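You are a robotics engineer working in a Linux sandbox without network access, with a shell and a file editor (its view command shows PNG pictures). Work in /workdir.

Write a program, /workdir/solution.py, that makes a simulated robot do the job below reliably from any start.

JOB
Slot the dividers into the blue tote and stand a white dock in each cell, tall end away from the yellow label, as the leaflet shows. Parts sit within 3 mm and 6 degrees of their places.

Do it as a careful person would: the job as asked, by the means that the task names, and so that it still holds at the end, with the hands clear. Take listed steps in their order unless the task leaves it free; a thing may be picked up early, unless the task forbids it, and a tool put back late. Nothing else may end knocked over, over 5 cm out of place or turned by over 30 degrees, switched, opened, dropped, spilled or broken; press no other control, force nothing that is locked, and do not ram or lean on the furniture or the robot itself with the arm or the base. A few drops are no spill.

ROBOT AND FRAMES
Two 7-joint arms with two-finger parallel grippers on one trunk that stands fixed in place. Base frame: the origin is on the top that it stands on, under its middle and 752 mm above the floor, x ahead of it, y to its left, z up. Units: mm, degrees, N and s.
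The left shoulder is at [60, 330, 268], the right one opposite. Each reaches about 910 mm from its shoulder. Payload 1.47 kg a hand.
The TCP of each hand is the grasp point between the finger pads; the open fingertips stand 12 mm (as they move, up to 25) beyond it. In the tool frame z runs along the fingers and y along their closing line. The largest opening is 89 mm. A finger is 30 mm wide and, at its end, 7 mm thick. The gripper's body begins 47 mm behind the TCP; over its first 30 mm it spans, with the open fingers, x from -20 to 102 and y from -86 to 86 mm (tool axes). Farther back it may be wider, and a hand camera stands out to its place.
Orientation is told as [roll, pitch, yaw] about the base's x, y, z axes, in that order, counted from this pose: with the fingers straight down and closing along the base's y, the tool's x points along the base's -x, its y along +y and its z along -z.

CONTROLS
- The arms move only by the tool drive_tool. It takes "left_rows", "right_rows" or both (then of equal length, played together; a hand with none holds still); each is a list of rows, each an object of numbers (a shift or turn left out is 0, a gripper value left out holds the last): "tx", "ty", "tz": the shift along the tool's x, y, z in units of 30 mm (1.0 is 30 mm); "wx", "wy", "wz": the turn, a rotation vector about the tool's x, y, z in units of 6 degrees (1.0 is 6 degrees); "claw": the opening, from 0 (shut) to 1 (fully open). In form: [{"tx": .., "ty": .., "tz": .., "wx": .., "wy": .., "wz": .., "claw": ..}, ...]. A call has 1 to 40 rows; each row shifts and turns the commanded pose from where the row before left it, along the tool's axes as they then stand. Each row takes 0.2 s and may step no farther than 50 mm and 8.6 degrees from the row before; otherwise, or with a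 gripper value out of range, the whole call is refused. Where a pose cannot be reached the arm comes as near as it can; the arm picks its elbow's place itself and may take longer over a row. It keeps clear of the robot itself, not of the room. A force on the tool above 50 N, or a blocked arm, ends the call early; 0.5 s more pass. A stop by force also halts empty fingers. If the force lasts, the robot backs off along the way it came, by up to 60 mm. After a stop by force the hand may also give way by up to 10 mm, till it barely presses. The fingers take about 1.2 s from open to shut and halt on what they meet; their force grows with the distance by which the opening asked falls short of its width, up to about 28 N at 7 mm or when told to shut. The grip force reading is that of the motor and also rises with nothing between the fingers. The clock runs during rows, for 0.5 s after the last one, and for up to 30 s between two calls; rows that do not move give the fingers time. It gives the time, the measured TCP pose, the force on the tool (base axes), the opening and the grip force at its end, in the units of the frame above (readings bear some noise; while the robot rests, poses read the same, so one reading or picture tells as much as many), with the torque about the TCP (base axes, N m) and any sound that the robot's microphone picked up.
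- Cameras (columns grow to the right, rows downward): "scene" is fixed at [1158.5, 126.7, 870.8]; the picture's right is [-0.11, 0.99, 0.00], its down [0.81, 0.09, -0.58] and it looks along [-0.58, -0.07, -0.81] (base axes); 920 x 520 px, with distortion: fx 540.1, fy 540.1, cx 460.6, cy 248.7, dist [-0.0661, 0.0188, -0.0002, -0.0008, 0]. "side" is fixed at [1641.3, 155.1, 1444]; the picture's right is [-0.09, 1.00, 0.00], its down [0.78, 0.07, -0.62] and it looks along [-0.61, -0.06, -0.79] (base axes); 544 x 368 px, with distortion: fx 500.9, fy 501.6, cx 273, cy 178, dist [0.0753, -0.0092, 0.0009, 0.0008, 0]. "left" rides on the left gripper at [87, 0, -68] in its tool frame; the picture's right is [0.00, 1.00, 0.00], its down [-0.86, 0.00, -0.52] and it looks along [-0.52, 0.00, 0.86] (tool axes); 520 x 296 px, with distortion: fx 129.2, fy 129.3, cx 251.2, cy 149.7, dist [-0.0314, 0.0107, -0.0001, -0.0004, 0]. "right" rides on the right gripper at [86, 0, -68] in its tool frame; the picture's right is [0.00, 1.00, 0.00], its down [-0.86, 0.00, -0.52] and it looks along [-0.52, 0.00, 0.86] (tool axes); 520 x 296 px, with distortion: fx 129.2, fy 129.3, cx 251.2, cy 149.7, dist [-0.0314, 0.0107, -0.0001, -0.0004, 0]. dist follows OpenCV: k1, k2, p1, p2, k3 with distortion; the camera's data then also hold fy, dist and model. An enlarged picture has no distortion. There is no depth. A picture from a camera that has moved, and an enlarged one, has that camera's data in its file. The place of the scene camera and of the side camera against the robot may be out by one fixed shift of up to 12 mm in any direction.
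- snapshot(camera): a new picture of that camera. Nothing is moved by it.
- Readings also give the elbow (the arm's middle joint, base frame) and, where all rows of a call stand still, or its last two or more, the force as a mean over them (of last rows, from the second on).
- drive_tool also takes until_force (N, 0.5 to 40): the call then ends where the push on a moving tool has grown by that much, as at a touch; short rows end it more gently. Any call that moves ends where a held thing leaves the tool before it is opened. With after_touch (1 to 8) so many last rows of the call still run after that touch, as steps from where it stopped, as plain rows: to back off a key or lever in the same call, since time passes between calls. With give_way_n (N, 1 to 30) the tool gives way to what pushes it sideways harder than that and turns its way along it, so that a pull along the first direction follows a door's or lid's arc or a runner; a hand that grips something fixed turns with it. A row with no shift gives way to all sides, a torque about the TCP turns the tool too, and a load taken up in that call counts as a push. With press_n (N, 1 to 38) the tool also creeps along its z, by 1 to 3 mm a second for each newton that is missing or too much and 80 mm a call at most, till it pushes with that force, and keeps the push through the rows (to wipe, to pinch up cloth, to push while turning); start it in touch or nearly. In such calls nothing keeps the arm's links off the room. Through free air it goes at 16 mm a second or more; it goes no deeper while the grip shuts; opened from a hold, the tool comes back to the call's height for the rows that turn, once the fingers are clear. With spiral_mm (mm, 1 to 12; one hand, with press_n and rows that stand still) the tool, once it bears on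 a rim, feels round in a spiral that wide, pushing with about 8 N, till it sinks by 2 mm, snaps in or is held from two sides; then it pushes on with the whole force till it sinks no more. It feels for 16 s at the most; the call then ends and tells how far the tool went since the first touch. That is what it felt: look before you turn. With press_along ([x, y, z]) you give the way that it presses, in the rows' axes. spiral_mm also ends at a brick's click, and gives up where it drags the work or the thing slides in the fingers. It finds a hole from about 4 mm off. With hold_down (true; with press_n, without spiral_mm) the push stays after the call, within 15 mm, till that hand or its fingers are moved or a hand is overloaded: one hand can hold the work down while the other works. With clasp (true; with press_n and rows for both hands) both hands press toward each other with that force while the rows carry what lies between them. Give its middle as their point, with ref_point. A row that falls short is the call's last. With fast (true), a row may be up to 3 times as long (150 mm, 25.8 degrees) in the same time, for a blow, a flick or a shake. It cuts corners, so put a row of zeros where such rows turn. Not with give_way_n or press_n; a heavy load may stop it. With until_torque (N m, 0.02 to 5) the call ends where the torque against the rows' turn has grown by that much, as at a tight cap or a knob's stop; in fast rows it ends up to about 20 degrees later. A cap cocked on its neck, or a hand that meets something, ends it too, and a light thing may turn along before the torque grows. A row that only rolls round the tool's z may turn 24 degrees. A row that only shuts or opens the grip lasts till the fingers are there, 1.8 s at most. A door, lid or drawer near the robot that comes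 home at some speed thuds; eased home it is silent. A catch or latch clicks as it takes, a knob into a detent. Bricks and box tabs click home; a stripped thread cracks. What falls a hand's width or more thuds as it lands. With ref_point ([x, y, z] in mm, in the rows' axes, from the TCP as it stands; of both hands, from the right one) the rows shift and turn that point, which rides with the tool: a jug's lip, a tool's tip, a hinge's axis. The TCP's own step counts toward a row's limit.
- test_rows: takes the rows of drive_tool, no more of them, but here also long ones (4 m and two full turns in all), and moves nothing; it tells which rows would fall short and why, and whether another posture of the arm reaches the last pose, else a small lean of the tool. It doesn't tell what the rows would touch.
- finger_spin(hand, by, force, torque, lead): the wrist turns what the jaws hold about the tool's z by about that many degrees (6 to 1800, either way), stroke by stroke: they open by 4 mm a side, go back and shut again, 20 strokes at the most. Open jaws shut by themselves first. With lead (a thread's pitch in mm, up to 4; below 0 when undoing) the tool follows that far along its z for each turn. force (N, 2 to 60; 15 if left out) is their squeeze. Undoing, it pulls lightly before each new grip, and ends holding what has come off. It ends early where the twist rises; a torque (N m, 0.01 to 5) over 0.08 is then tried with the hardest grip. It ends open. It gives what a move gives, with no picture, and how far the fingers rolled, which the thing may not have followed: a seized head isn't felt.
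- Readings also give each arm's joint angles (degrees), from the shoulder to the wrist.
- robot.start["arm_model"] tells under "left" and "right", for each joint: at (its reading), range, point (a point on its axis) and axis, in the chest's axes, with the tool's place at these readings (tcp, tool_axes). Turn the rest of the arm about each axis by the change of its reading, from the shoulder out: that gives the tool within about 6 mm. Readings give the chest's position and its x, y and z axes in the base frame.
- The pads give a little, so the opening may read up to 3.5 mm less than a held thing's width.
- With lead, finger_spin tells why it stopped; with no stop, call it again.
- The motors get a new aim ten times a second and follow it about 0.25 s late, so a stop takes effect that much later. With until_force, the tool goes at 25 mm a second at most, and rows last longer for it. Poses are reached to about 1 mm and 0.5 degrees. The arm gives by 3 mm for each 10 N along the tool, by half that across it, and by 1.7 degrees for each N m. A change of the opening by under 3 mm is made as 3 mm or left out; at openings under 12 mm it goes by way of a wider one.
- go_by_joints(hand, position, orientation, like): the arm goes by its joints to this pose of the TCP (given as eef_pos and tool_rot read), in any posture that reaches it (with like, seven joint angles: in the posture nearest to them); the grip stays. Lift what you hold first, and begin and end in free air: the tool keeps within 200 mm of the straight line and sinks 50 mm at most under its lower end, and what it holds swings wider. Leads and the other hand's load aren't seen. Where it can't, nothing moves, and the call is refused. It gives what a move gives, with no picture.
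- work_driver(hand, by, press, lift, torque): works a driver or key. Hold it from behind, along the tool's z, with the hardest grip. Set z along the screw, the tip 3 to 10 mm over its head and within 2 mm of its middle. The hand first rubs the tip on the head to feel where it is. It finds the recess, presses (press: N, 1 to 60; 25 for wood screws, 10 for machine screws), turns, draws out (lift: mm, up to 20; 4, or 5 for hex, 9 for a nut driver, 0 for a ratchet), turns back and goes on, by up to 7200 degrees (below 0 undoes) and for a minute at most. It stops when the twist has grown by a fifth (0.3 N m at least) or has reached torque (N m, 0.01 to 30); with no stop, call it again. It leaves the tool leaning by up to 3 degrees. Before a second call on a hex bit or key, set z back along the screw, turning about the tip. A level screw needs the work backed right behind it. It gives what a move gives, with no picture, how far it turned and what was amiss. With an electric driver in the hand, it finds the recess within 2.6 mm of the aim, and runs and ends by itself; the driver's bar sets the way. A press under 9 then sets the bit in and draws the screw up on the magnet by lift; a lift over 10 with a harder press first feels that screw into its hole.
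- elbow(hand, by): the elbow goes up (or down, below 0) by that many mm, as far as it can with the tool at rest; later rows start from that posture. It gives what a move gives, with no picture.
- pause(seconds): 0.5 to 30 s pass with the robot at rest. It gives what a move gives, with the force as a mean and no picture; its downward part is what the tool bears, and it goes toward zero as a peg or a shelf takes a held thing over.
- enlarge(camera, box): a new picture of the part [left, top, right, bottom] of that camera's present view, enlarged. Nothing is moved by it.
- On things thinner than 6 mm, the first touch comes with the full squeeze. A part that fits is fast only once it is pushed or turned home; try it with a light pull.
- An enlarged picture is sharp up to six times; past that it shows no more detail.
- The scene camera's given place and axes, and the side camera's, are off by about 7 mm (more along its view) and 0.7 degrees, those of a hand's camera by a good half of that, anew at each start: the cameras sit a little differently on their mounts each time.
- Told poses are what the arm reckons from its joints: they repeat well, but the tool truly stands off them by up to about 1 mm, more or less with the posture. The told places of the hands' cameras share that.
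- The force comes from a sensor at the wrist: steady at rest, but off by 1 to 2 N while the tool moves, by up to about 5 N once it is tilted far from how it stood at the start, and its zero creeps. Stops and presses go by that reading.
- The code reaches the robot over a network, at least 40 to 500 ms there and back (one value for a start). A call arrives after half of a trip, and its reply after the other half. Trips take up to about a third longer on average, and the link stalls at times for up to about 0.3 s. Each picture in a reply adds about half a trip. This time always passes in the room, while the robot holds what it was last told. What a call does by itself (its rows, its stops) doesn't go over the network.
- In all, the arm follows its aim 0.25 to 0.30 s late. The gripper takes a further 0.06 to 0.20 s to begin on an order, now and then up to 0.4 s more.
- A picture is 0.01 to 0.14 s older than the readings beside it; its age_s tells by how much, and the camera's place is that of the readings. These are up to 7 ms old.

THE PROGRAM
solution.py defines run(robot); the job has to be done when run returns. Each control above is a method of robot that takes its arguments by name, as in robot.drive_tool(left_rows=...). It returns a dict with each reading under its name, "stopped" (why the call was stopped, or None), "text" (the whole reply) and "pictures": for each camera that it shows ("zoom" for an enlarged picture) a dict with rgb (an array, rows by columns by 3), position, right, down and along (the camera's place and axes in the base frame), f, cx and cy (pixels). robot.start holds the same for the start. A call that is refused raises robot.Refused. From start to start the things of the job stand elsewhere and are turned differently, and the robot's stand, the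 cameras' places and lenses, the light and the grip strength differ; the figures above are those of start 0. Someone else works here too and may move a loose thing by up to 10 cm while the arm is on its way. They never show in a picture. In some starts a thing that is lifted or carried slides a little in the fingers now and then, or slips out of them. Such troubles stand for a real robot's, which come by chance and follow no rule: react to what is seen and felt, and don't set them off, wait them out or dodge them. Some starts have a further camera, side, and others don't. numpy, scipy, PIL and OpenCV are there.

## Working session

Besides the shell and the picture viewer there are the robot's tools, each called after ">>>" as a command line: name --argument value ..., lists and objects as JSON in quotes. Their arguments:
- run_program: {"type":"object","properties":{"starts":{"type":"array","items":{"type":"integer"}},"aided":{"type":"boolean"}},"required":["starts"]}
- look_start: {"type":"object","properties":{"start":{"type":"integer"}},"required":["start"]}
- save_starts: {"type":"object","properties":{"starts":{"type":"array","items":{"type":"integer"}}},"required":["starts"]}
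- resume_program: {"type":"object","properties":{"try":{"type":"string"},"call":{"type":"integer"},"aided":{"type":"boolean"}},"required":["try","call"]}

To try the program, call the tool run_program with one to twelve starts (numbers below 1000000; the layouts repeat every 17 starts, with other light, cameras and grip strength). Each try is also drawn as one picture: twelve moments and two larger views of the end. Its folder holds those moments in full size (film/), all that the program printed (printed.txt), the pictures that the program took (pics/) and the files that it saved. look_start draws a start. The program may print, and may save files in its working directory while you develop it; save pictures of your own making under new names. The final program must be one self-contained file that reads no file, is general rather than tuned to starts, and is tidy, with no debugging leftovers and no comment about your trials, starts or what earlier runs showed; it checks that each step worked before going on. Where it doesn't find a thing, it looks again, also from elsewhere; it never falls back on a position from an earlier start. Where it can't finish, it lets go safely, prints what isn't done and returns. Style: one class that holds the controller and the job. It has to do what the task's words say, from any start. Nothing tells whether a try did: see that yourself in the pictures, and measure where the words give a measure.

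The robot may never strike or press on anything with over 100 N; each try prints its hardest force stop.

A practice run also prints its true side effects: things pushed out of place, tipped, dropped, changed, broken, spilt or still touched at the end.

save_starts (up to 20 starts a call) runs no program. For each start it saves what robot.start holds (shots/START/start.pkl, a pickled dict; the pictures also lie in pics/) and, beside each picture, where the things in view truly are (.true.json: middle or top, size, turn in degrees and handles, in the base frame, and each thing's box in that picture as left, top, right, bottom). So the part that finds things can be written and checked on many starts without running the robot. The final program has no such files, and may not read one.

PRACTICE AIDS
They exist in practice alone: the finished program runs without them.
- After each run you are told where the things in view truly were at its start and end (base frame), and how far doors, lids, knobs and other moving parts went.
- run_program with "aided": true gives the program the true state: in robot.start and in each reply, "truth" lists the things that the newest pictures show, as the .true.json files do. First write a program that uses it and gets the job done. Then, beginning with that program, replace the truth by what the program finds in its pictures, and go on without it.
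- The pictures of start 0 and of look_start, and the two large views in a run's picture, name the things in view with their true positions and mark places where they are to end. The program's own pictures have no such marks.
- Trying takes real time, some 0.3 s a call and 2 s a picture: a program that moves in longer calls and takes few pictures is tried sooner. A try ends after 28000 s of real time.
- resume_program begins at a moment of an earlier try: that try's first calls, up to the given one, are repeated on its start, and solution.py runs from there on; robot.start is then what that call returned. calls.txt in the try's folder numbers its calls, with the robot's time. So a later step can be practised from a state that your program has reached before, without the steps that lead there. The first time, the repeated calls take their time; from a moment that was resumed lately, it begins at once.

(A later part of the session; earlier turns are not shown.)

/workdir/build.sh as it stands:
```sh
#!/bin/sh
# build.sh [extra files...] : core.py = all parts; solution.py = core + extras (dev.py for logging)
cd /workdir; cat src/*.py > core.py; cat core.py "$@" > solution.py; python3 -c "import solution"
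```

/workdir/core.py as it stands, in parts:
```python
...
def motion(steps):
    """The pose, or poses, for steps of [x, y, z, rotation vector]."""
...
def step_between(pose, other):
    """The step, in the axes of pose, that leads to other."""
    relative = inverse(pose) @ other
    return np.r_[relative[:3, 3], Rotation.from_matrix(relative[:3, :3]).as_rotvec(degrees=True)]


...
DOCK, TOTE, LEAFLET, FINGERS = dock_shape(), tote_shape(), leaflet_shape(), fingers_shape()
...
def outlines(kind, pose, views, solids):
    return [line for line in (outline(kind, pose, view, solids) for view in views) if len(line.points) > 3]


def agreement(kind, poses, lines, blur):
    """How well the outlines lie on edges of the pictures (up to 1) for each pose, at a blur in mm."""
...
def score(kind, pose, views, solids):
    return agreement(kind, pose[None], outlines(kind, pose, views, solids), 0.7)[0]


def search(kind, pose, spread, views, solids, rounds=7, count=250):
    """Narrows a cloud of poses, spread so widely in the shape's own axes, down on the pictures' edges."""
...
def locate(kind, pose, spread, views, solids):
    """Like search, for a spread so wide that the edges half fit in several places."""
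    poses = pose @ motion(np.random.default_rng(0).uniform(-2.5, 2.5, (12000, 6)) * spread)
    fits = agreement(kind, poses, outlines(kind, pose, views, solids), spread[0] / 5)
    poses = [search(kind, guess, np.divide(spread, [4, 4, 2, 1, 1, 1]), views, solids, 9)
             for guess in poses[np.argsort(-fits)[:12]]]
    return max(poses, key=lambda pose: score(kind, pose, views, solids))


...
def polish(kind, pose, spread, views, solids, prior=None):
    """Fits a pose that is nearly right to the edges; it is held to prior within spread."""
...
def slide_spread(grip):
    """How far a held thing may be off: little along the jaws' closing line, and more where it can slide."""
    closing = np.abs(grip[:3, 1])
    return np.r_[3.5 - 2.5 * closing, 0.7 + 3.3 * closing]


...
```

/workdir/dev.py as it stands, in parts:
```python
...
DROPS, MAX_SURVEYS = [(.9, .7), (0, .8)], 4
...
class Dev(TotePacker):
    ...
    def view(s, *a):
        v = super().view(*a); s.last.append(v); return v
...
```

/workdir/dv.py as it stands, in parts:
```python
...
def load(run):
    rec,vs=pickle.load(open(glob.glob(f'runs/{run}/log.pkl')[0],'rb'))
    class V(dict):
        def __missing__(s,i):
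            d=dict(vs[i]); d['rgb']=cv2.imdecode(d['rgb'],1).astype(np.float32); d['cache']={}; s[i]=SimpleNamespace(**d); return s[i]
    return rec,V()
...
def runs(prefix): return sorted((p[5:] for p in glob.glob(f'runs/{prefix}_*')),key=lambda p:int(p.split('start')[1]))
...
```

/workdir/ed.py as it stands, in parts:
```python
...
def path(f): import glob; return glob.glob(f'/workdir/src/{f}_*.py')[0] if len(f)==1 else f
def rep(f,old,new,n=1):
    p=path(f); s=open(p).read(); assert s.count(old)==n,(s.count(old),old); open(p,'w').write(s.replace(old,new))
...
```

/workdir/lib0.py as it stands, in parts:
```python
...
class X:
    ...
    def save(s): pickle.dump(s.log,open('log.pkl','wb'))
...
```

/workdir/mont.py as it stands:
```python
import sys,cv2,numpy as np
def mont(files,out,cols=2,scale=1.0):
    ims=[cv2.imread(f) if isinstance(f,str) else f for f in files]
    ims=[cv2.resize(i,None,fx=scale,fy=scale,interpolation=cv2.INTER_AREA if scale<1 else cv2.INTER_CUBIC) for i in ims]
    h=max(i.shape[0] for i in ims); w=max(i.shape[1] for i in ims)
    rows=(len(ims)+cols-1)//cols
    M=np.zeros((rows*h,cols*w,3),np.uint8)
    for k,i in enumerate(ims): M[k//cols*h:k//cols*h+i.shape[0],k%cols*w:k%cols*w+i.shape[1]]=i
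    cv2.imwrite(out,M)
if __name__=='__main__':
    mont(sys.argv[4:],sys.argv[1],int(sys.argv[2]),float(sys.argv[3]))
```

```bash
cd /workdir && cat dev.py && cat dv.py && cat lg.py && cat ev.py && cat ed.py
```

```text
# ================= DEV ONLY
import sys, pickle, time, traceback
np.set_printoptions(precision=1, suppress=True, linewidth=200)
DROPS, MAX_SURVEYS = [(.9, .7), (0, .8)], 4
def slim(v):
    d = dict(vars(v)); d['cache'] = {}; d['rgb'] = cv2.imencode('.png', v.rgb.astype(np.uint8))[1]; return d
class Dev(TotePacker):
    def __init__(s, robot):
        s.rec = []; s.n = 0; s.t0 = time.time(); s.depth = 0; s.vs = {}
        s.last = []; s.surveys = 0; s.fresh = True; s.random = np.random.default_rng(int(robot.start['pictures']['scene']['rgb'].sum()))
        s.rates = DROPS and DROPS[s.random.integers(len(DROPS))]; super().__init__(robot)
    def loc(s, p): return step_between(s.tote, p) if s.tote is not None else step_between(np.eye(4), p)
    def call(s, control, **a):
        s.n += 1
        try: r = super().call(control, **a)
        except s.robot.Refused as e:
            print('REFUSED', s.n, control, e); raise
        if r.get('stopped'): print('  stop', s.n, control, r['stopped'][:60], *[np.array(s.readings[h + '_wrist_force']) for h in HANDS if h + '_rows' in a])
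        if control == 'go_by_joints':
            d = s.joints(a['hand']) - a['like']
            if np.abs(d).max() > 16: print('  like off', s.n, np.array(a['like']), d)
        return r
    def err(s, kind, pose):
        T = [t for t in s.readings.get('truth') or [] if kind.name in t['name']]
        if not T: return ''
        t = min(T, key=lambda t: np.linalg.norm(t['centre'] - pose[:3, 3]))
        y = np.degrees(np.arctan2(pose[1, 0], pose[0, 0])); m = 360 if kind is DOCK else 180
        return 'ERR %s yaw %.1f tilt %.0f/%s' % ((pose[:3, 3] - t['centre']) @ s.tote[:3, :3], (y - t['yaw'] + m / 2) % m - m / 2, np.degrees(np.arccos(np.clip(pose[2, 2], -1, 1))), t['tilt'])
    def keep(s, views):
        for v in views:
            if not hasattr(v, 'id'): v.id = len(s.vs); s.vs[v.id] = slim(v)
        return [v.id for v in views]
    def fit(s, kind, pose, spread, views, *without):
        r = super().fit(kind, pose, spread, views, *without); who = [f.name for f in traceback.extract_stack() if f.name in ('pick', 'put', 'line_up', 'survey', 'inspect')][-1]
        s.rec.append(dict(who=who, n=s.n, kind=kind.name, pose=pose, spread=spread, views=s.keep(views), solids=s.solids(*without).astype(np.float32), out=r.pose, score=r.score, truth=s.readings.get('truth'), tote=s.tote))
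        if who == 'line_up': print('  fit', len(s.rec) - 1, who, kind.name, '%.2f' % r.score, 'moved', step_between(pose, r.pose), s.err(kind, r.pose))
        return r
    def anchor(s, view, kind, pose, spread, *a):
        if kind is FINGERS: view.fingers = 1
        p = view.pose; r = super().anchor(view, kind, pose, spread, *a); d = step_between(pose, view.pose @ inverse(p) @ pose)
        if r < .45 or spread[0] > 2 or np.abs(d[:2]).max() > 1.8: print('    anchor', view.camera, kind.name, d, '%.2f' % r, s.keep([view]))
        return r
    def adopt(s, found):
        old = s.things; super().adopt(found); has = lambda t, L: any(t is o for o in L)
        for t in s.things:
            if not has(t, old): print('  adopt', t.kind.name, '%.2f' % t.score, s.loc(t.pose), s.err(t.kind, t.pose))
        for t in old:
            if not has(t, s.things): print('  replaced', t.kind.name, '%.2f' % t.score, s.loc(t.pose))
        rest = sorted((f for f in found if all(np.linalg.norm(f.pose[:3, 3] - t.pose[:3, 3]) > 20 for t in s.things)), key=lambda f: -f.score)
        for f in rest[:2]: print('  other', f.kind.name, '%.2f' % f.score, s.loc(f.pose))
    def recognise(s, thing, spread, views):
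        n = len(s.rec); r = super().recognise(thing, spread, views); i = max(range(n, len(s.rec)), key=lambda i: s.rec[i]['score'])
        print('  fit', i, s.rec[i]['who'], r.kind.name, '%.2f' % r.score, 'alt %.2f' % min(q['score'] for q in s.rec[n:]), 'moved', step_between(thing.pose, r.pose), s.err(r.kind, r.pose)); return r
    def forget(s, t): print('  forget', t.kind.name, s.loc(t.pose)); super().forget(t)
    def view(s, *a):
        v = super().view(*a); s.last.append(v); return v
    def survey(s, point, fallen):
        s.surveys += 1; assert s.surveys <= MAX_SURVEYS
        print('SURVEY', s.n, s.loc(shift(point))[:3], fallen, 'real %.0f' % (time.time() - s.t0)); s.last = []; r = super().survey(point, fallen)
        T = [t for t in s.readings.get('truth') or [] if all(np.linalg.norm(t['centre'] - o.pose[:3, 3]) > 6 for o in s.things)]
        if len(T) < 4: print('  LOST', len(s.rec), [(t['name'][:5], s.loc(shift(t['centre']) @ turn(Z, t['yaw']))[[0, 1, 2, 5]].round().tolist(), t['tilt']) for t in T])
        s.rec.append(dict(who='hunt', kind='', score=0, point=point, fallen=fallen, views=s.keep([v for v in s.last if not hasattr(v, 'fingers')]), things=[(t.kind.name, t.pose) for t in s.things], lost=T, truth=s.readings.get('truth'), tote=s.tote, leaflet=s.leaflet))
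        return r
    def put(s, p):
        if DROPS and not getattr(p.thing, 'odd', 0) and s.random.random() < s.rates[p.thing.kind is DOCK] and s.fresh:
            a = s.joints(p.hand); s.travel(p.hand, a + s.random.uniform(0.05, .85) * (p.leaving.above - a)); s.fresh = False
            w = unit((p.target - s.tool(p.hand))[:3, 3] * [1, 1, 0]) @ s.tool(p.hand)[:3, :3] * .9; print('  DROP', s.n)
            s.call('drive_tool', **{p.hand + '_rows': [dict(tx=w[0], ty=w[1], tz=w[2], claw=min(1, (s.opening(p.hand) + 20) / WIDEST))] * 3}); s.set_jaws(p.hand, 0); s.check_load()
        super().put(p); s.surveys = 0; s.fresh = s.seated(p.thing)
    def find_workplace(s):
        super().find_workplace(); print('TOTE', step_between(np.eye(4), s.tote), 'leaflet', s.loc(s.leaflet), s.mounts)
    def move_leaflet(s, g):
        print('LEAFLET', s.n, s.loc(s.leaflet), '->', s.loc(g)); super().move_leaflet(g); print('  now', s.n, s.loc(s.leaflet))
    def pick(s, p):
        print('PICK', s.n, p.thing.kind.name, p.hand, 'cost %.1f %.1f %.1f' % (p.hold.cost, p.taking.cost, p.leaving.cost), s.loc(p.thing.pose), '->', s.loc(p.target)[[0, 1, 2, 5]], 'lean %.0f' % np.degrees(np.arccos(-(p.thing.pose @ p.hold.start)[2, 2] * .999999)), 'w', p.hold.width, 't', s.readings['t'], 'real %.0f' % (time.time() - s.t0))
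        super().pick(p); print('  opening', s.opening(p.hand))
    def lower(s, target):
        l = s.load; r = super().lower(target); print('  lower', r, (s.tool(l.hand) - target @ l.grip)[:3, 3] @ s.tote[:3, :3], 'opening', s.opening(l.hand), np.array(s.readings[l.hand + '_wrist_force'])); return r
def run(robot):
    sys.stdout = open('log.txt', 'w', buffering=1); d = Dev(robot)
    try: d.run()
    except Exception: traceback.print_exc(file=sys.stdout)
    print('END calls', d.n, 't', d.readings['t'], 'real %.0f' % (time.time() - d.t0))
    pickle.dump((d.rec, d.vs), open('log.pkl', 'wb')); sys.stdout.close(); sys.stdout = sys.__stdout__
"""offline helpers for dev logs"""
from core import *
import pickle,sys,glob,time
from mont import mont
np.set_printoptions(precision=1,suppress=True,linewidth=200)
K={k.name:k for k in (DOCK,LONG,CROSS,TOTE)}
def load(run):
    rec,vs=pickle.load(open(glob.glob(f'runs/{run}/log.pkl')[0],'rb'))
    class V(dict):
        def __missing__(s,i):
            d=dict(vs[i]); d['rgb']=cv2.imdecode(d['rgb'],1).astype(np.float32); d['cache']={}; s[i]=SimpleNamespace(**d); return s[i]
    return rec,V()
def pic(run,name,cam,mount=np.zeros(6)):
    import json
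    j=json.load(open(f'runs/{run}/pics/{name}.json')); j['rgb']=cv2.imread(f'runs/{run}/pics/{name}.png')[:,:,::-1]; return make_view(j,cam,mount,NO_BALLS)
def draw(v,items=(),sc=1,gamma=0.8):
    im=cv2.resize((255*(v.rgb[:,:,::-1]/255)**gamma).astype(np.uint8),None,fx=sc,fy=sc,interpolation=cv2.INTER_CUBIC)
    for kind,pose,solids,col in items:
        for p in outline(kind,pose,v,solids).pixels: cv2.circle(im,tuple(int(x) for x in ((p+.5)*sc-.5).round()),1,col,-1)
    return im
def show(rec,V,ids,cols=3,w=520,out='v/a.png',only=None):
    ims=[]
    for i in ids:
        r=rec[i]
        for k in r['views'][:only]: ims.append(draw(V[k],[(K[r['kind']],r['out'],r['solids'],(0,0,255))],w/V[k].rgb.shape[1])[:int(w*.6)])
    mont(ims,out,cols,1)
def true_tote(rec):
    T=np.array([t['centre'] for t in rec[0]['truth'] if 'divider' in t['name']]); A=np.array([[-240,64],[-240,102],[-240,140],[240,64],[240,102.]])
    a,b=(A-A.mean(0))@[1,1j],(T[:,:2]-T[:,:2].mean(0))@[1,1j]; F=turn(Z,np.degrees(np.angle((b*a.conj()).sum()))); F[:3,3]=T.mean(0)-F[:3,:3]@np.r_[A.mean(0),17]; return F
def names(run,suffix):
    import os
    return sorted((n[:-4] for n in os.listdir(f'runs/{run}/pics') if n.endswith(suffix+'.png')),key=lambda n:int(n.split('_')[0]))
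def runs(prefix): return sorted((p[5:] for p in glob.glob(f'runs/{prefix}_*')),key=lambda p:int(p.split('start')[1]))
def crop(v,point,items=(),size=70,px=210):
    c=project(v,np.array(point)); r=size*v.focal[0]/((point-v.pose[:3,3])@v.pose[:3,2]); k=px/2/r
    w=SimpleNamespace(**vars(v)); w.rgb=np.clip(cv2.warpAffine(v.rgb,np.array([[k,0,px/2-k*c[0]],[0,k,px/2-k*c[1]]]),(px,px),flags=cv2.INTER_CUBIC),0,255); w.focal=v.focal*k; w.centre=(v.centre-c)*k+px/2
    return draw(w,items,gamma=1)
def restore(r):
    """a TotePacker shell in the state of a 'hunt' record"""
    d=TotePacker.__new__(TotePacker); d.tote=r['tote']; d.leaflet=r['leaflet']; d.ground=np.array([face_planes(c) for c in GROUND])@inverse(d.tote)
    d.places=[SimpleNamespace(kind=k,pose=d.tote@p) for k,p in PLACES]; d.things=[SimpleNamespace(kind=K[k],pose=p,score=.6) for k,p in r['things']]; return d
if __name__=='__main__':
    rec,V=load(sys.argv[1]); show(rec,V,[int(i) for i in sys.argv[3:]],int(sys.argv[2]))
"""compact digest of dev logs: python3 lg.py RUNGLOB"""
import sys,glob,re,numpy as np
np.set_printoptions(precision=1,suppress=True,linewidth=200)
for f in sorted(glob.glob(f'runs/{sys.argv[1]}*/log.txt')):
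    L=open(f).read().split('\n'); print('=====',f.split('/')[1],L[-3][:90],L[-2]); st={}; last=None; n=0
    for l in L:
        m=re.match(r'\s+(?:fit (\d+) )?(pick|put|line_up|adopt|inspect) (dock|long|cross)\D*? ([-\d.]+) .*ERR \[(.*?)\] yaw (\S+)',l); bad=False
        if m:
            e=np.r_[np.array(m[5].split(),float),float(m[6])]; k=(m[2],m[3]=='dock'); far=np.abs(e[:2]).max()>30
            st.setdefault(k,[]).append(np.r_[float(m[4]),e*(not far)]); bad=float(m[4])<.43 or (not far and (np.abs(e)>[2.5,2.5,3.5,5]).any())
        if (bad or re.match(r'Setback|REFUSED|Trace|\w+Error|LEAF|  now|  forget|  replaced|  like|  lower False|  LOST|Assert',l) or ('  stop' in l and 'changed' not in l)) and l!=last:
            n+=1
            if n<=(int(sys.argv[2]) if len(sys.argv)>2 else 12): print(re.sub(r'\s+',' ',l)[:170])
            last=l
    print(' | '.join('%s%s %d min %.2f max %s'%(k[0],'D' if k[1] else '',len(v),np.min(v,0)[0],np.abs(v).max(0)[1:]) for k,v in st.items()))
"""true final errors of seated parts from aided logs: python3 ev.py RUN [v]"""
from dv import *
def errs(T,G):
    out=[]
    for t in T:
        k=next(k for k in (DOCK,LONG,CROSS) if k.name in t['name']); P=inverse(G)@shift(t['centre'])@turn(Z,t['yaw'])
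        i=min((i for i in range(17) if PLACES[i][0] is k),key=lambda i:np.linalg.norm(PLACES[i][1][:3,3]-P[:3,3])); m=360 if k is DOCK else 180
        out.append(np.r_[i,P[:3,3]-PLACES[i][1][:3,3],(step_between(PLACES[i][1],P)[5]+m/2)%m-m/2])
    return np.array(out)
if __name__=='__main__':
  A=[];B=[]
  for run in runs(sys.argv[1]):
    rec,V=load(run); G=true_tote(rec); F=rec[-1]['tote']; T=next(r['truth'] for r in rec[::-1] if len(r['truth'])>=16); E=errs([t for t in T if 'dock' in t['name'] or 'divider' in t['name']],G); D=E[E[:,0]>4]; d=np.hypot(D[:,1],D[:,2])
    print(run[4:],'mean',D[:,1:].mean(0),'sd',D[:,1:].std(0),'worst',np.sort(d)[-3:],'yaw %.0f'%np.abs(D[:,4]).max(),'div %.1f'%np.linalg.norm(E[E[:,0]<5,1:4],axis=1).max())
    if d.max()<6:
      A+=list(D)
      for a,b in zip(rec,rec[1:]):
        if a['who']=='line_up' and b['who']=='put' and a['kind']=='dock' and np.abs(step_between(F,b['pose'])[:2]).max()<100:
            n=lambda r:min((t for t in r['truth']),key=lambda t:np.linalg.norm(t['centre']-r['out'][:3,3])); q=step_between(F,b['pose'])[:2]
            row=np.r_[step_between(F,a['out'])[:2]-q,step_between(G,shift(n(a)['centre']))[:2]-q,step_between(F,b['out'])[:2]-q,step_between(G,shift(n(b)['centre']))[:2]-q]
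            if np.abs(row).max()<8: B.append(row)
  A=np.array(A); B=np.array(B); rms=lambda x:np.round(np.r_[x.mean(0),x.std(0)],2).tolist()
  print('all',rms(A[:,1:3]),'hover seen',rms(B[:,:2]),'hover true',rms(B[:,2:4]),'hover vis err',rms(B[:,:2]-B[:,2:4]),'put vis err',rms(B[:,4:6]-B[:,6:8]),'hover->put true',rms(B[:,6:8]-B[:,2:4]),'seen',rms(B[:,4:6]-B[:,:2]),'put seen',rms(B[:,4:6]),sep='\n' if 0 else ' ')
  if len(sys.argv)>2:
    for i in range(5,17): print(PLACES[i][1][:2,3],rms(A[A[:,0]==i,1:3]))
"""tiny edit helper: rep(file, old, new), cut(file, start_marker, end_marker, new)"""
def path(f): import glob; return glob.glob(f'/workdir/src/{f}_*.py')[0] if len(f)==1 else f
def rep(f,old,new,n=1):
    p=path(f); s=open(p).read(); assert s.count(old)==n,(s.count(old),old); open(p,'w').write(s.replace(old,new))
def cut(f,a,b,new):
    p=path(f); s=open(p).read(); i=s.index(a); j=s.index(b,i+1) if b else len(s); open(p,'w').write(s[:i]+new+s[j:])
```

```bash
cd /workdir && ls runs | tr '\n' ' ' && du -sh runs && df -h . && free -g && nproc && wc core.py
```

```text
002_start9 003_start3 004_start3 006_start3 007_start3 008_start105 008_start122 008_start139 008_start20 008_start37 008_start54 008_start71 008_start88 009_start0 010_start0 011_start0 012_start0 013_start0 014_start0 014_start9 015_start1 015_start10 015_start11 015_start12 015_start2 015_start3 015_start4 015_start5 015_start6 015_start7 015_start8 015_start9 016_start3 017_start10 017_start13 017_start14 017_start15 017_start16 017_start17 017_start18 017_start2 017_start20 5.7G	runs
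Filesystem      Size  Used Avail Use% Mounted on
/dev/vda        252G  7.5G   74G  10% /
               total        used        free      shared  buff/cache   available
Mem:               3           0           3           0           0           3
Swap:              0           0           0
2
 1247  8000 65112 core.py
```

```bash
cd /workdir && cat > /tmp/p1.py <<'EOF'
import sys; sys.path.insert(0,'/workdir')
from ed import *
rep('b','''    poses = pose @ motion(np.random.default_rng(0).uniform(-2.5, 2.5, (12000, 6)) * spread)
    fits = agreement(kind, poses, outlines(kind, pose, views, solids), spread[0] / 5)
''','''    poses = pose @ motion(np.random.default_rng(0).uniform(-2.5, 2.5, (12000, 6)) * spread)
    lines = outlines(kind, pose, views, solids)
    fits = np.hstack([agreement(kind, batch, lines, spread[0] / 5) for batch in np.split(poses, 24)])
''')
rep('dev.py',"v = super().view(*a); s.last.append(v); return v","v = super().view(*a); s.last = s.last[-9:] + [v]; return v")
rep('dev.py',"DROPS, MAX_SURVEYS = [(.9, .7), (0, .8)], 4","DROPS, MAX_SURVEYS = [], 30")
rep('dev.py',"import sys, pickle, time, traceback","import sys, pickle, time, traceback, resource")
rep('dev.py',"'real %.0f' % (time.time() - d.t0))","'real %.0f' % (time.time() - d.t0), 'cpu %.0f' % time.process_time(), 'rss', resource.getrusage(0).ru_maxrss // 1000)")
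rep('dev.py',"'real %.0f' % (time.time() - s.t0))\n        super().pick","'real %.0f' % (time.time() - s.t0), 'cpu %.0f' % time.process_time(), 'rss', resource.getrusage(0).ru_maxrss // 1000)\n        super().pick")
rep('dev.py',"d = Dev(robot)\n","d = Dev(robot); print('LIMITS', [resource.getrlimit(k) for k in (resource.RLIMIT_AS, resource.RLIMIT_CPU, resource.RLIMIT_DATA)])\n")
EOF
python3 /tmp/p1.py && ./build.sh dev.py && tail -12 runs/017_start10/log.txt | cut -c1-200 && tail -5 runs/017_start17/log.txt | cut -c1-200 && ls runs/017_start17 && grep -c . runs/017_start17/calls.txt runs/015_start*/calls.txt && grep END runs/015_start*/log.txt
```

```text
  opening 2.4
  fit 104 line_up cross divider 0.53 moved [-0.3  0.3  0.1 -0.1 -0.3  0.5] ERR [ 1.6 -0.5  0.8] yaw 0.2 tilt 0/180
  fit 105 line_up cross divider 0.52 moved [-0.2  0.  -0.1  0.   0.2  0.1] ERR [ 1.3 -0.7  0.4] yaw 0.8 tilt 0/180
  fit 106 line_up cross divider 0.53 moved [-0.3  0.2  0.   0.   0.1  0. ] ERR [ 1.7 -0.2  0.7] yaw 0.8 tilt 0/180
  lower True [-0.3 -0.4 -0.1] opening 2.4 [-1.   0.7  3.7]
  fit 107 put cross divider 0.72 alt 0.72 moved [ 1.2 -0.5 -0.  -0.  -0.  -0. ] ERR [2.7 0.4 0.6] yaw 0.6 tilt 0/180
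PICK 183 dock left cost -2.0 0.0 2.7 [-319.7  -91.2   23.     0.     0.     2.8] -> [-77.1  73.4  31.5  -0. ] lean 0 w 35 t 241.2 real 671
  fit 108 pick dock 0.67 alt 0.46 moved [ 0.4  2.4  0.  -0.  -0.   0.2] ERR [ 0.6 -1.2 -0.5] yaw 0.6 tilt 0/0
  opening 35.7
  fit 110 line_up dock 0.56 moved [ 0.6 -0.4  2.2  4.2  0.  -0.2] ERR [ 1.2 -1.7  2.3] yaw 0.3 tilt 4/0
  fit 111 line_up dock 0.61 moved [ 0.1  0.1 -0.4  0.2 -0.1 -0.3] ERR [ 1.  -1.8  2.2] yaw -0.5 tilt 1/4
  lower True [ 0.5 -0.6 -0.6] opening 35.7 [0.6 0.5 2.8]
  fit 97 put long divider 0.70 alt 0.70 moved [-0.6  0.2 -0.1  0.   0.  -0. ] ERR [ 0.8 -1.6  0.1] yaw 0.4 tilt 0/0
PICK 125 cross divider left cost -2.0 1.7 0.0 [ 239.6  102.6   17.     0.     0.  -180. ] -> [  0.   36.7  21.  180. ] lean 0 w 2.4 t 180.4 real 192
  fit 98 pick cross divider 0.59 alt 0.59 moved [-1.6 -0.1  0.   0.  -0.   0. ] ERR [ 1.4 -0.1  0.2] yaw 0.4 tilt 0/180
  opening 2.3
  fit 99 line_up cross divider 0.64 moved [ 0.4  0.7 -0.3  0.2  0.4  0.1] ERR [ 0.4 -1.1 -1.1] yaw 0.6 tilt 0/180
calls.txt
film
film.png
log.txt
pics
printed.txt
solution.py
runs/017_start17/calls.txt:143
runs/015_start1/calls.txt:2570
runs/015_start10/calls.txt:1600
runs/015_start11/calls.txt:597
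runs/015_start12/calls.txt:612
runs/015_start2/calls.txt:2037
runs/015_start3/calls.txt:640
runs/015_start4/calls.txt:771
runs/015_start5/calls.txt:703
runs/015_start6/calls.txt:728
runs/015_start7/calls.txt:583
runs/015_start8/calls.txt:636
runs/015_start9/calls.txt:617
runs/015_start1/log.txt:END calls 2570 t 2801.0 real 2915
runs/015_start10/log.txt:END calls 1600 t 4155.7 real 4423
runs/015_start11/log.txt:END calls 597 t 810.2 real 801
runs/015_start12/log.txt:END calls 612 t 785.9 real 789
runs/015_start2/log.txt:END calls 2037 t 4698.1 real 4392
runs/015_start3/log.txt:END calls 640 t 786.6 real 808
runs/015_start4/log.txt:END calls 771 t 1070.8 real 1041
runs/015_start5/log.txt:END calls 703 t 985.7 real 978
runs/015_start6/log.txt:END calls 728 t 926.2 real 937
runs/015_start7/log.txt:END calls 583 t 793.3 real 814
runs/015_start8/log.txt:END calls 636 t 986.6 real 944
runs/015_start9/log.txt:END calls 617 t 794.3 real 791
```

```bash
cd /workdir && grep -h "line_up dock" runs/017_start*/log.txt | cut -c1-130 | head -60
```

```text
  fit 110 line_up dock 0.56 moved [ 0.6 -0.4  2.2  4.2  0.  -0.2] ERR [ 1.2 -1.7  2.3] yaw 0.3 tilt 4/0
  fit 111 line_up dock 0.61 moved [ 0.1  0.1 -0.4  0.2 -0.1 -0.3] ERR [ 1.  -1.8  2.2] yaw -0.5 tilt 1/4
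  fit 187 line_up dock 0.52 moved [ 0.   0.3  1.5  0.5 -0.1 -0.1] ERR [-0.  -1.1  0.9] yaw -0.1 tilt 1/5
  fit 188 line_up dock 0.51 moved [ 0.3 -0.5  0.4  0.3 -0.1 -0.1] ERR [-0.7 -1.2  1.8] yaw -0.2 tilt 0/5
  fit 106 line_up dock 0.72 moved [ 0.9 -0.1  1.7  1.5 -0.  -0.2] ERR [ 0.9 -0.7  0.7] yaw -0.4 tilt 2/1
  fit 107 line_up dock 0.74 moved [ 0.1 -0.1  0.1  0.2  0.2 -0.1] ERR [ 0.4 -0.4  0.6] yaw -0.0 tilt 0/1
  fit 112 line_up dock 0.61 moved [ 0.4 -2.  -0.5  3.6  0.1 -0.4] ERR [-0.6 -1.4  1.5] yaw 0.5 tilt 4/0
  fit 113 line_up dock 0.63 moved [-0.3 -0.2 -0.   0.4 -0.1 -0.4] ERR [-0.  -0.4  1.1] yaw -0.6 tilt 0/4
```

```bash
cd /workdir && cat > t24.py <<'EOF'
from dv import *
from multiprocessing import Pool
def job(run):
    rec,V=load(run); out=[]
    for a,r in zip(rec,rec[1:]):
        if r['who']=='line_up' and r['kind']=='dock' and a['who']!='line_up':
            t=min((t for t in r['truth'] if 'dock' in t['name']),key=lambda t:np.linalg.norm(t['centre']-r['pose'][:3,3]))
            if np.linalg.norm(t['centre']-r['pose'][:3,3])>15: continue
            views=[V[i] for i in r['views']]; row=[t['tilt']]; R=r['tote'][:3,:3]
            row+=list((r['pose'][:3,3]-t['centre'])@R)
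            for sp in ([1,1,.7,1,.7,.7],[1,2,1.5,2,.7,.7],[1,3.5,3.5,4,.7,.7]):
                p=polish(DOCK,search(DOCK,r['pose'],sp,views,r['solids']),sp,views,r['solids'],r['pose'])
                row+=list((p[:3,3]-t['centre'])@R)+[step_between(r['tote'],p)[3],100*score(DOCK,p,views,r['solids'])]
            out.append(row); V.clear()
    return out
if __name__=='__main__':
    R=[r for r in runs('015') if r.split('start')[1] not in('1','2','10')]
    with Pool(2) as p: O=p.map(job,R)
    A=np.array(sum(O,[])); np.save('/tmp/t24.npy',A); n=A[:,0]<=1
    print(len(A),n.sum()); np.set_printoptions(precision=2); print(A[n].mean(0)); print(A[n].std(0)); np.set_printoptions(precision=1); print(A[~n])
    print('gain',np.sort(A[n,18]-A[n,8])[-15:])
    for r,o in zip(R,O): o=np.array(o); print(r,o[o[:,0]<=1].mean(0))
EOF
time OMP_NUM_THREADS=1 python3 t24.py
```

```text
108 90
[ 0.28  0.06 -0.64 -0.31  0.63  0.16  0.29  0.5  55.06  0.71  0.17  0.49  1.   56.12  0.74  0.11  0.57  1.36 56.65]
[0.45 0.6  0.81 1.17 0.79 0.67 0.8  0.45 6.53 0.75 0.67 0.78 0.94 6.25 0.76 0.65 0.81 1.42 5.91]
[[ 2.   0.1 -1.4  2.4  2.8 -0.8  0.2 -0.9 57.5  2.6 -0.8 -0.2 -1.3 59.4  2.6 -0.8 -0.3 -1.5 59.3]
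 [ 3.  -0.4 -1.3  2.2  1.3 -0.5  1.3  0.7 50.   1.2 -0.1  0.9  1.5 49.3  1.2 -0.8  1.5  4.7 55. ]
 [ 2.   0.3  1.1  0.9  1.  -0.1  1.   1.  59.7  1.  -0.2  1.   1.4 61.2  1.  -0.2  1.   1.6 61.2]
 [ 3.  -0.7 -2.  -1.  -1.2  0.2 -0.6 -0.7 55.3 -1.1  0.7 -0.5 -0.5 57.3 -1.1  0.7 -0.5 -0.4 57.4]
 [ 2.  -1.3 -1.5 -0.6 -0.   0.4  0.1  0.5 53.9  0.   0.4  0.3  0.9 54.   0.   0.4  0.4  1.  54.2]
 [ 5.  -0.5 -0.1  0.4  0.2 -0.2 -0.8  0.9 56.1  0.1  0.  -1.   1.8 57.5  0.   0.3 -1.1  2.7 57.2]
 [ 2.  -0.3 -1.7  0.7 -0.  -0.1  0.7  0.7 46.7 -0.   0.3  0.7  1.9 51.9 -0.1  0.4  0.6  2.7 53.8]
 [ 3.  -0.1 -0.9  3.8  0.8 -0.6  2.9  0.7 54.2  0.5 -0.1  1.9  0.9 56.3  0.1  0.4  1.1  1.3 56.9]
 [ 2.   0.4 -1.4  4.6  1.6 -0.4  2.3  0.5 50.1  1.5  0.5  0.5 -2.2 59.1  1.5  0.5  0.4 -2.4 60.4]
 [ 2.   1.3  0.   1.6  0.3 -0.6  0.7  0.3 40.8  0.2 -0.5  0.4 -0.  41.5  0.1 -0.5  0.4 -0.2 41.9]
 [ 8.   0.5 -2.9  0.   1.9 -2.8  0.1  1.5 32.3  1.9 -1.4  0.5  4.2 38.8  1.6 -1.4  0.6  4.6 38.2]
 [ 6.   0.3 -0.7  0.3  1.6 -1.2  1.   1.4 45.1  1.6 -0.8  1.3  2.2 44.4  1.6 -0.8  1.2  2.6 44.3]
 [ 3.   0.1  1.7  0.2  0.7  0.5  0.3 -0.5 55.9  0.7  0.4  0.4 -0.8 56.3  0.7  0.4  0.3 -0.9 56.5]
 [ 2.  -0.2 -1.7  0.8 -0.3 -1.4  0.4  0.4 58.9 -0.3 -1.3  0.3  0.5 58.6 -0.3 -1.3  0.3  0.5 58.6]
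 [ 4.  -0.3  0.9  3.1  1.7  0.9  1.7  2.5 54.7  1.3  0.9  1.   4.  61.6  1.3  0.9  0.9  4.5 60.7]
 [ 3.   0.1 -0.7 -0.8 -0.2  1.   0.5  0.8 62.1 -0.   1.   0.9  1.1 63.3  0.   1.   1.   1.2 63.5]
 [ 2.   0.3  0.9  1.3  1.4  0.6  1.4 -0.  62.6  1.4  0.6  1.4 -0.1 62.4  1.4  0.6  1.4 -0.1 62.4]
 [ 2.   0.2 -0.8  0.6  0.  -0.5  0.7  1.4 59.1  0.  -0.3  0.8  2.  59.   0.  -0.2  0.8  2.2 58.6]]
gain [ 4.3  4.3  4.6  5.9  6.3  6.6  6.8  7.   7.1  7.4  7.9  8.6  8.7 10.1 15. ]
015_start3 [ 0.4  0.1 -0.9 -1.5  1.4 -0.6 -0.9  0.1 52.7  1.5 -0.5 -0.7  0.1 52.9  1.4 -0.5 -0.7  0.1 52.8]
015_start4 [ 0.5  0.3 -0.2  0.3  1.1 -0.1  0.6  0.6 53.6  1.2 -0.1  0.8  1.4 54.6  1.2 -0.3  1.   2.2 54.9]
015_start5 [ 0.3 -0.9 -1.  -1.4 -0.4  0.7 -0.4  0.7 51.6 -0.3  0.7 -0.2  1.4 53.3 -0.2  0.7 -0.1  2.2 54.5]
015_start6 [ 0.1 -0.1 -1.   0.3  0.3  0.2  0.8  0.6 57.1  0.5  0.1  1.3  1.7 58.7  0.5  0.1  1.4  2.2 59.5]
015_start7 [ 0.7  0.4 -0.5  0.5  1.   0.6  1.   0.6 53.   1.1  0.6  1.1  1.3 55.4  1.1  0.5  1.1  1.8 56.6]
015_start8 [ 0.2  0.3 -0.5 -0.1  1.2  0.4  0.5  0.6 56.6  1.3  0.4  0.6  0.9 58.9  1.3  0.4  0.7  1.1 59.9]
015_start9 [ 0.1  0.1 -0.6 -0.   0.4 -0.8  0.5  0.6 59.7  0.4 -0.8  0.6  0.8 58.5  0.4 -0.8  0.6  0.8 58.3]
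015_start11 [ 0.  -0.1 -0.7 -0.5  0.1  0.5  0.2  0.4 57.6  0.1  0.6  0.3  0.7 58.1  0.2  0.6  0.5  0.9 58. ]
015_start12 [ 0.1  0.3 -0.5 -0.3  0.3  0.3  0.3  0.3 54.8  0.4  0.3  0.6  0.6 55.2  0.4  0.3  0.7  0.7 55.6]
real	0m13.107s
user	0m22.770s
sys	0m0.913s
```

```bash
cd /workdir && python3 - <<'EOF'
from ed import *
rep('e','return np.r_[3.5 - 2.5 * closing, 0.7 + 3.3 * closing]','return np.r_[3 - 2 * closing, 0.7 + 1.3 * closing]')
EOF
./build.sh dev.py
```

```text
(no output)
```

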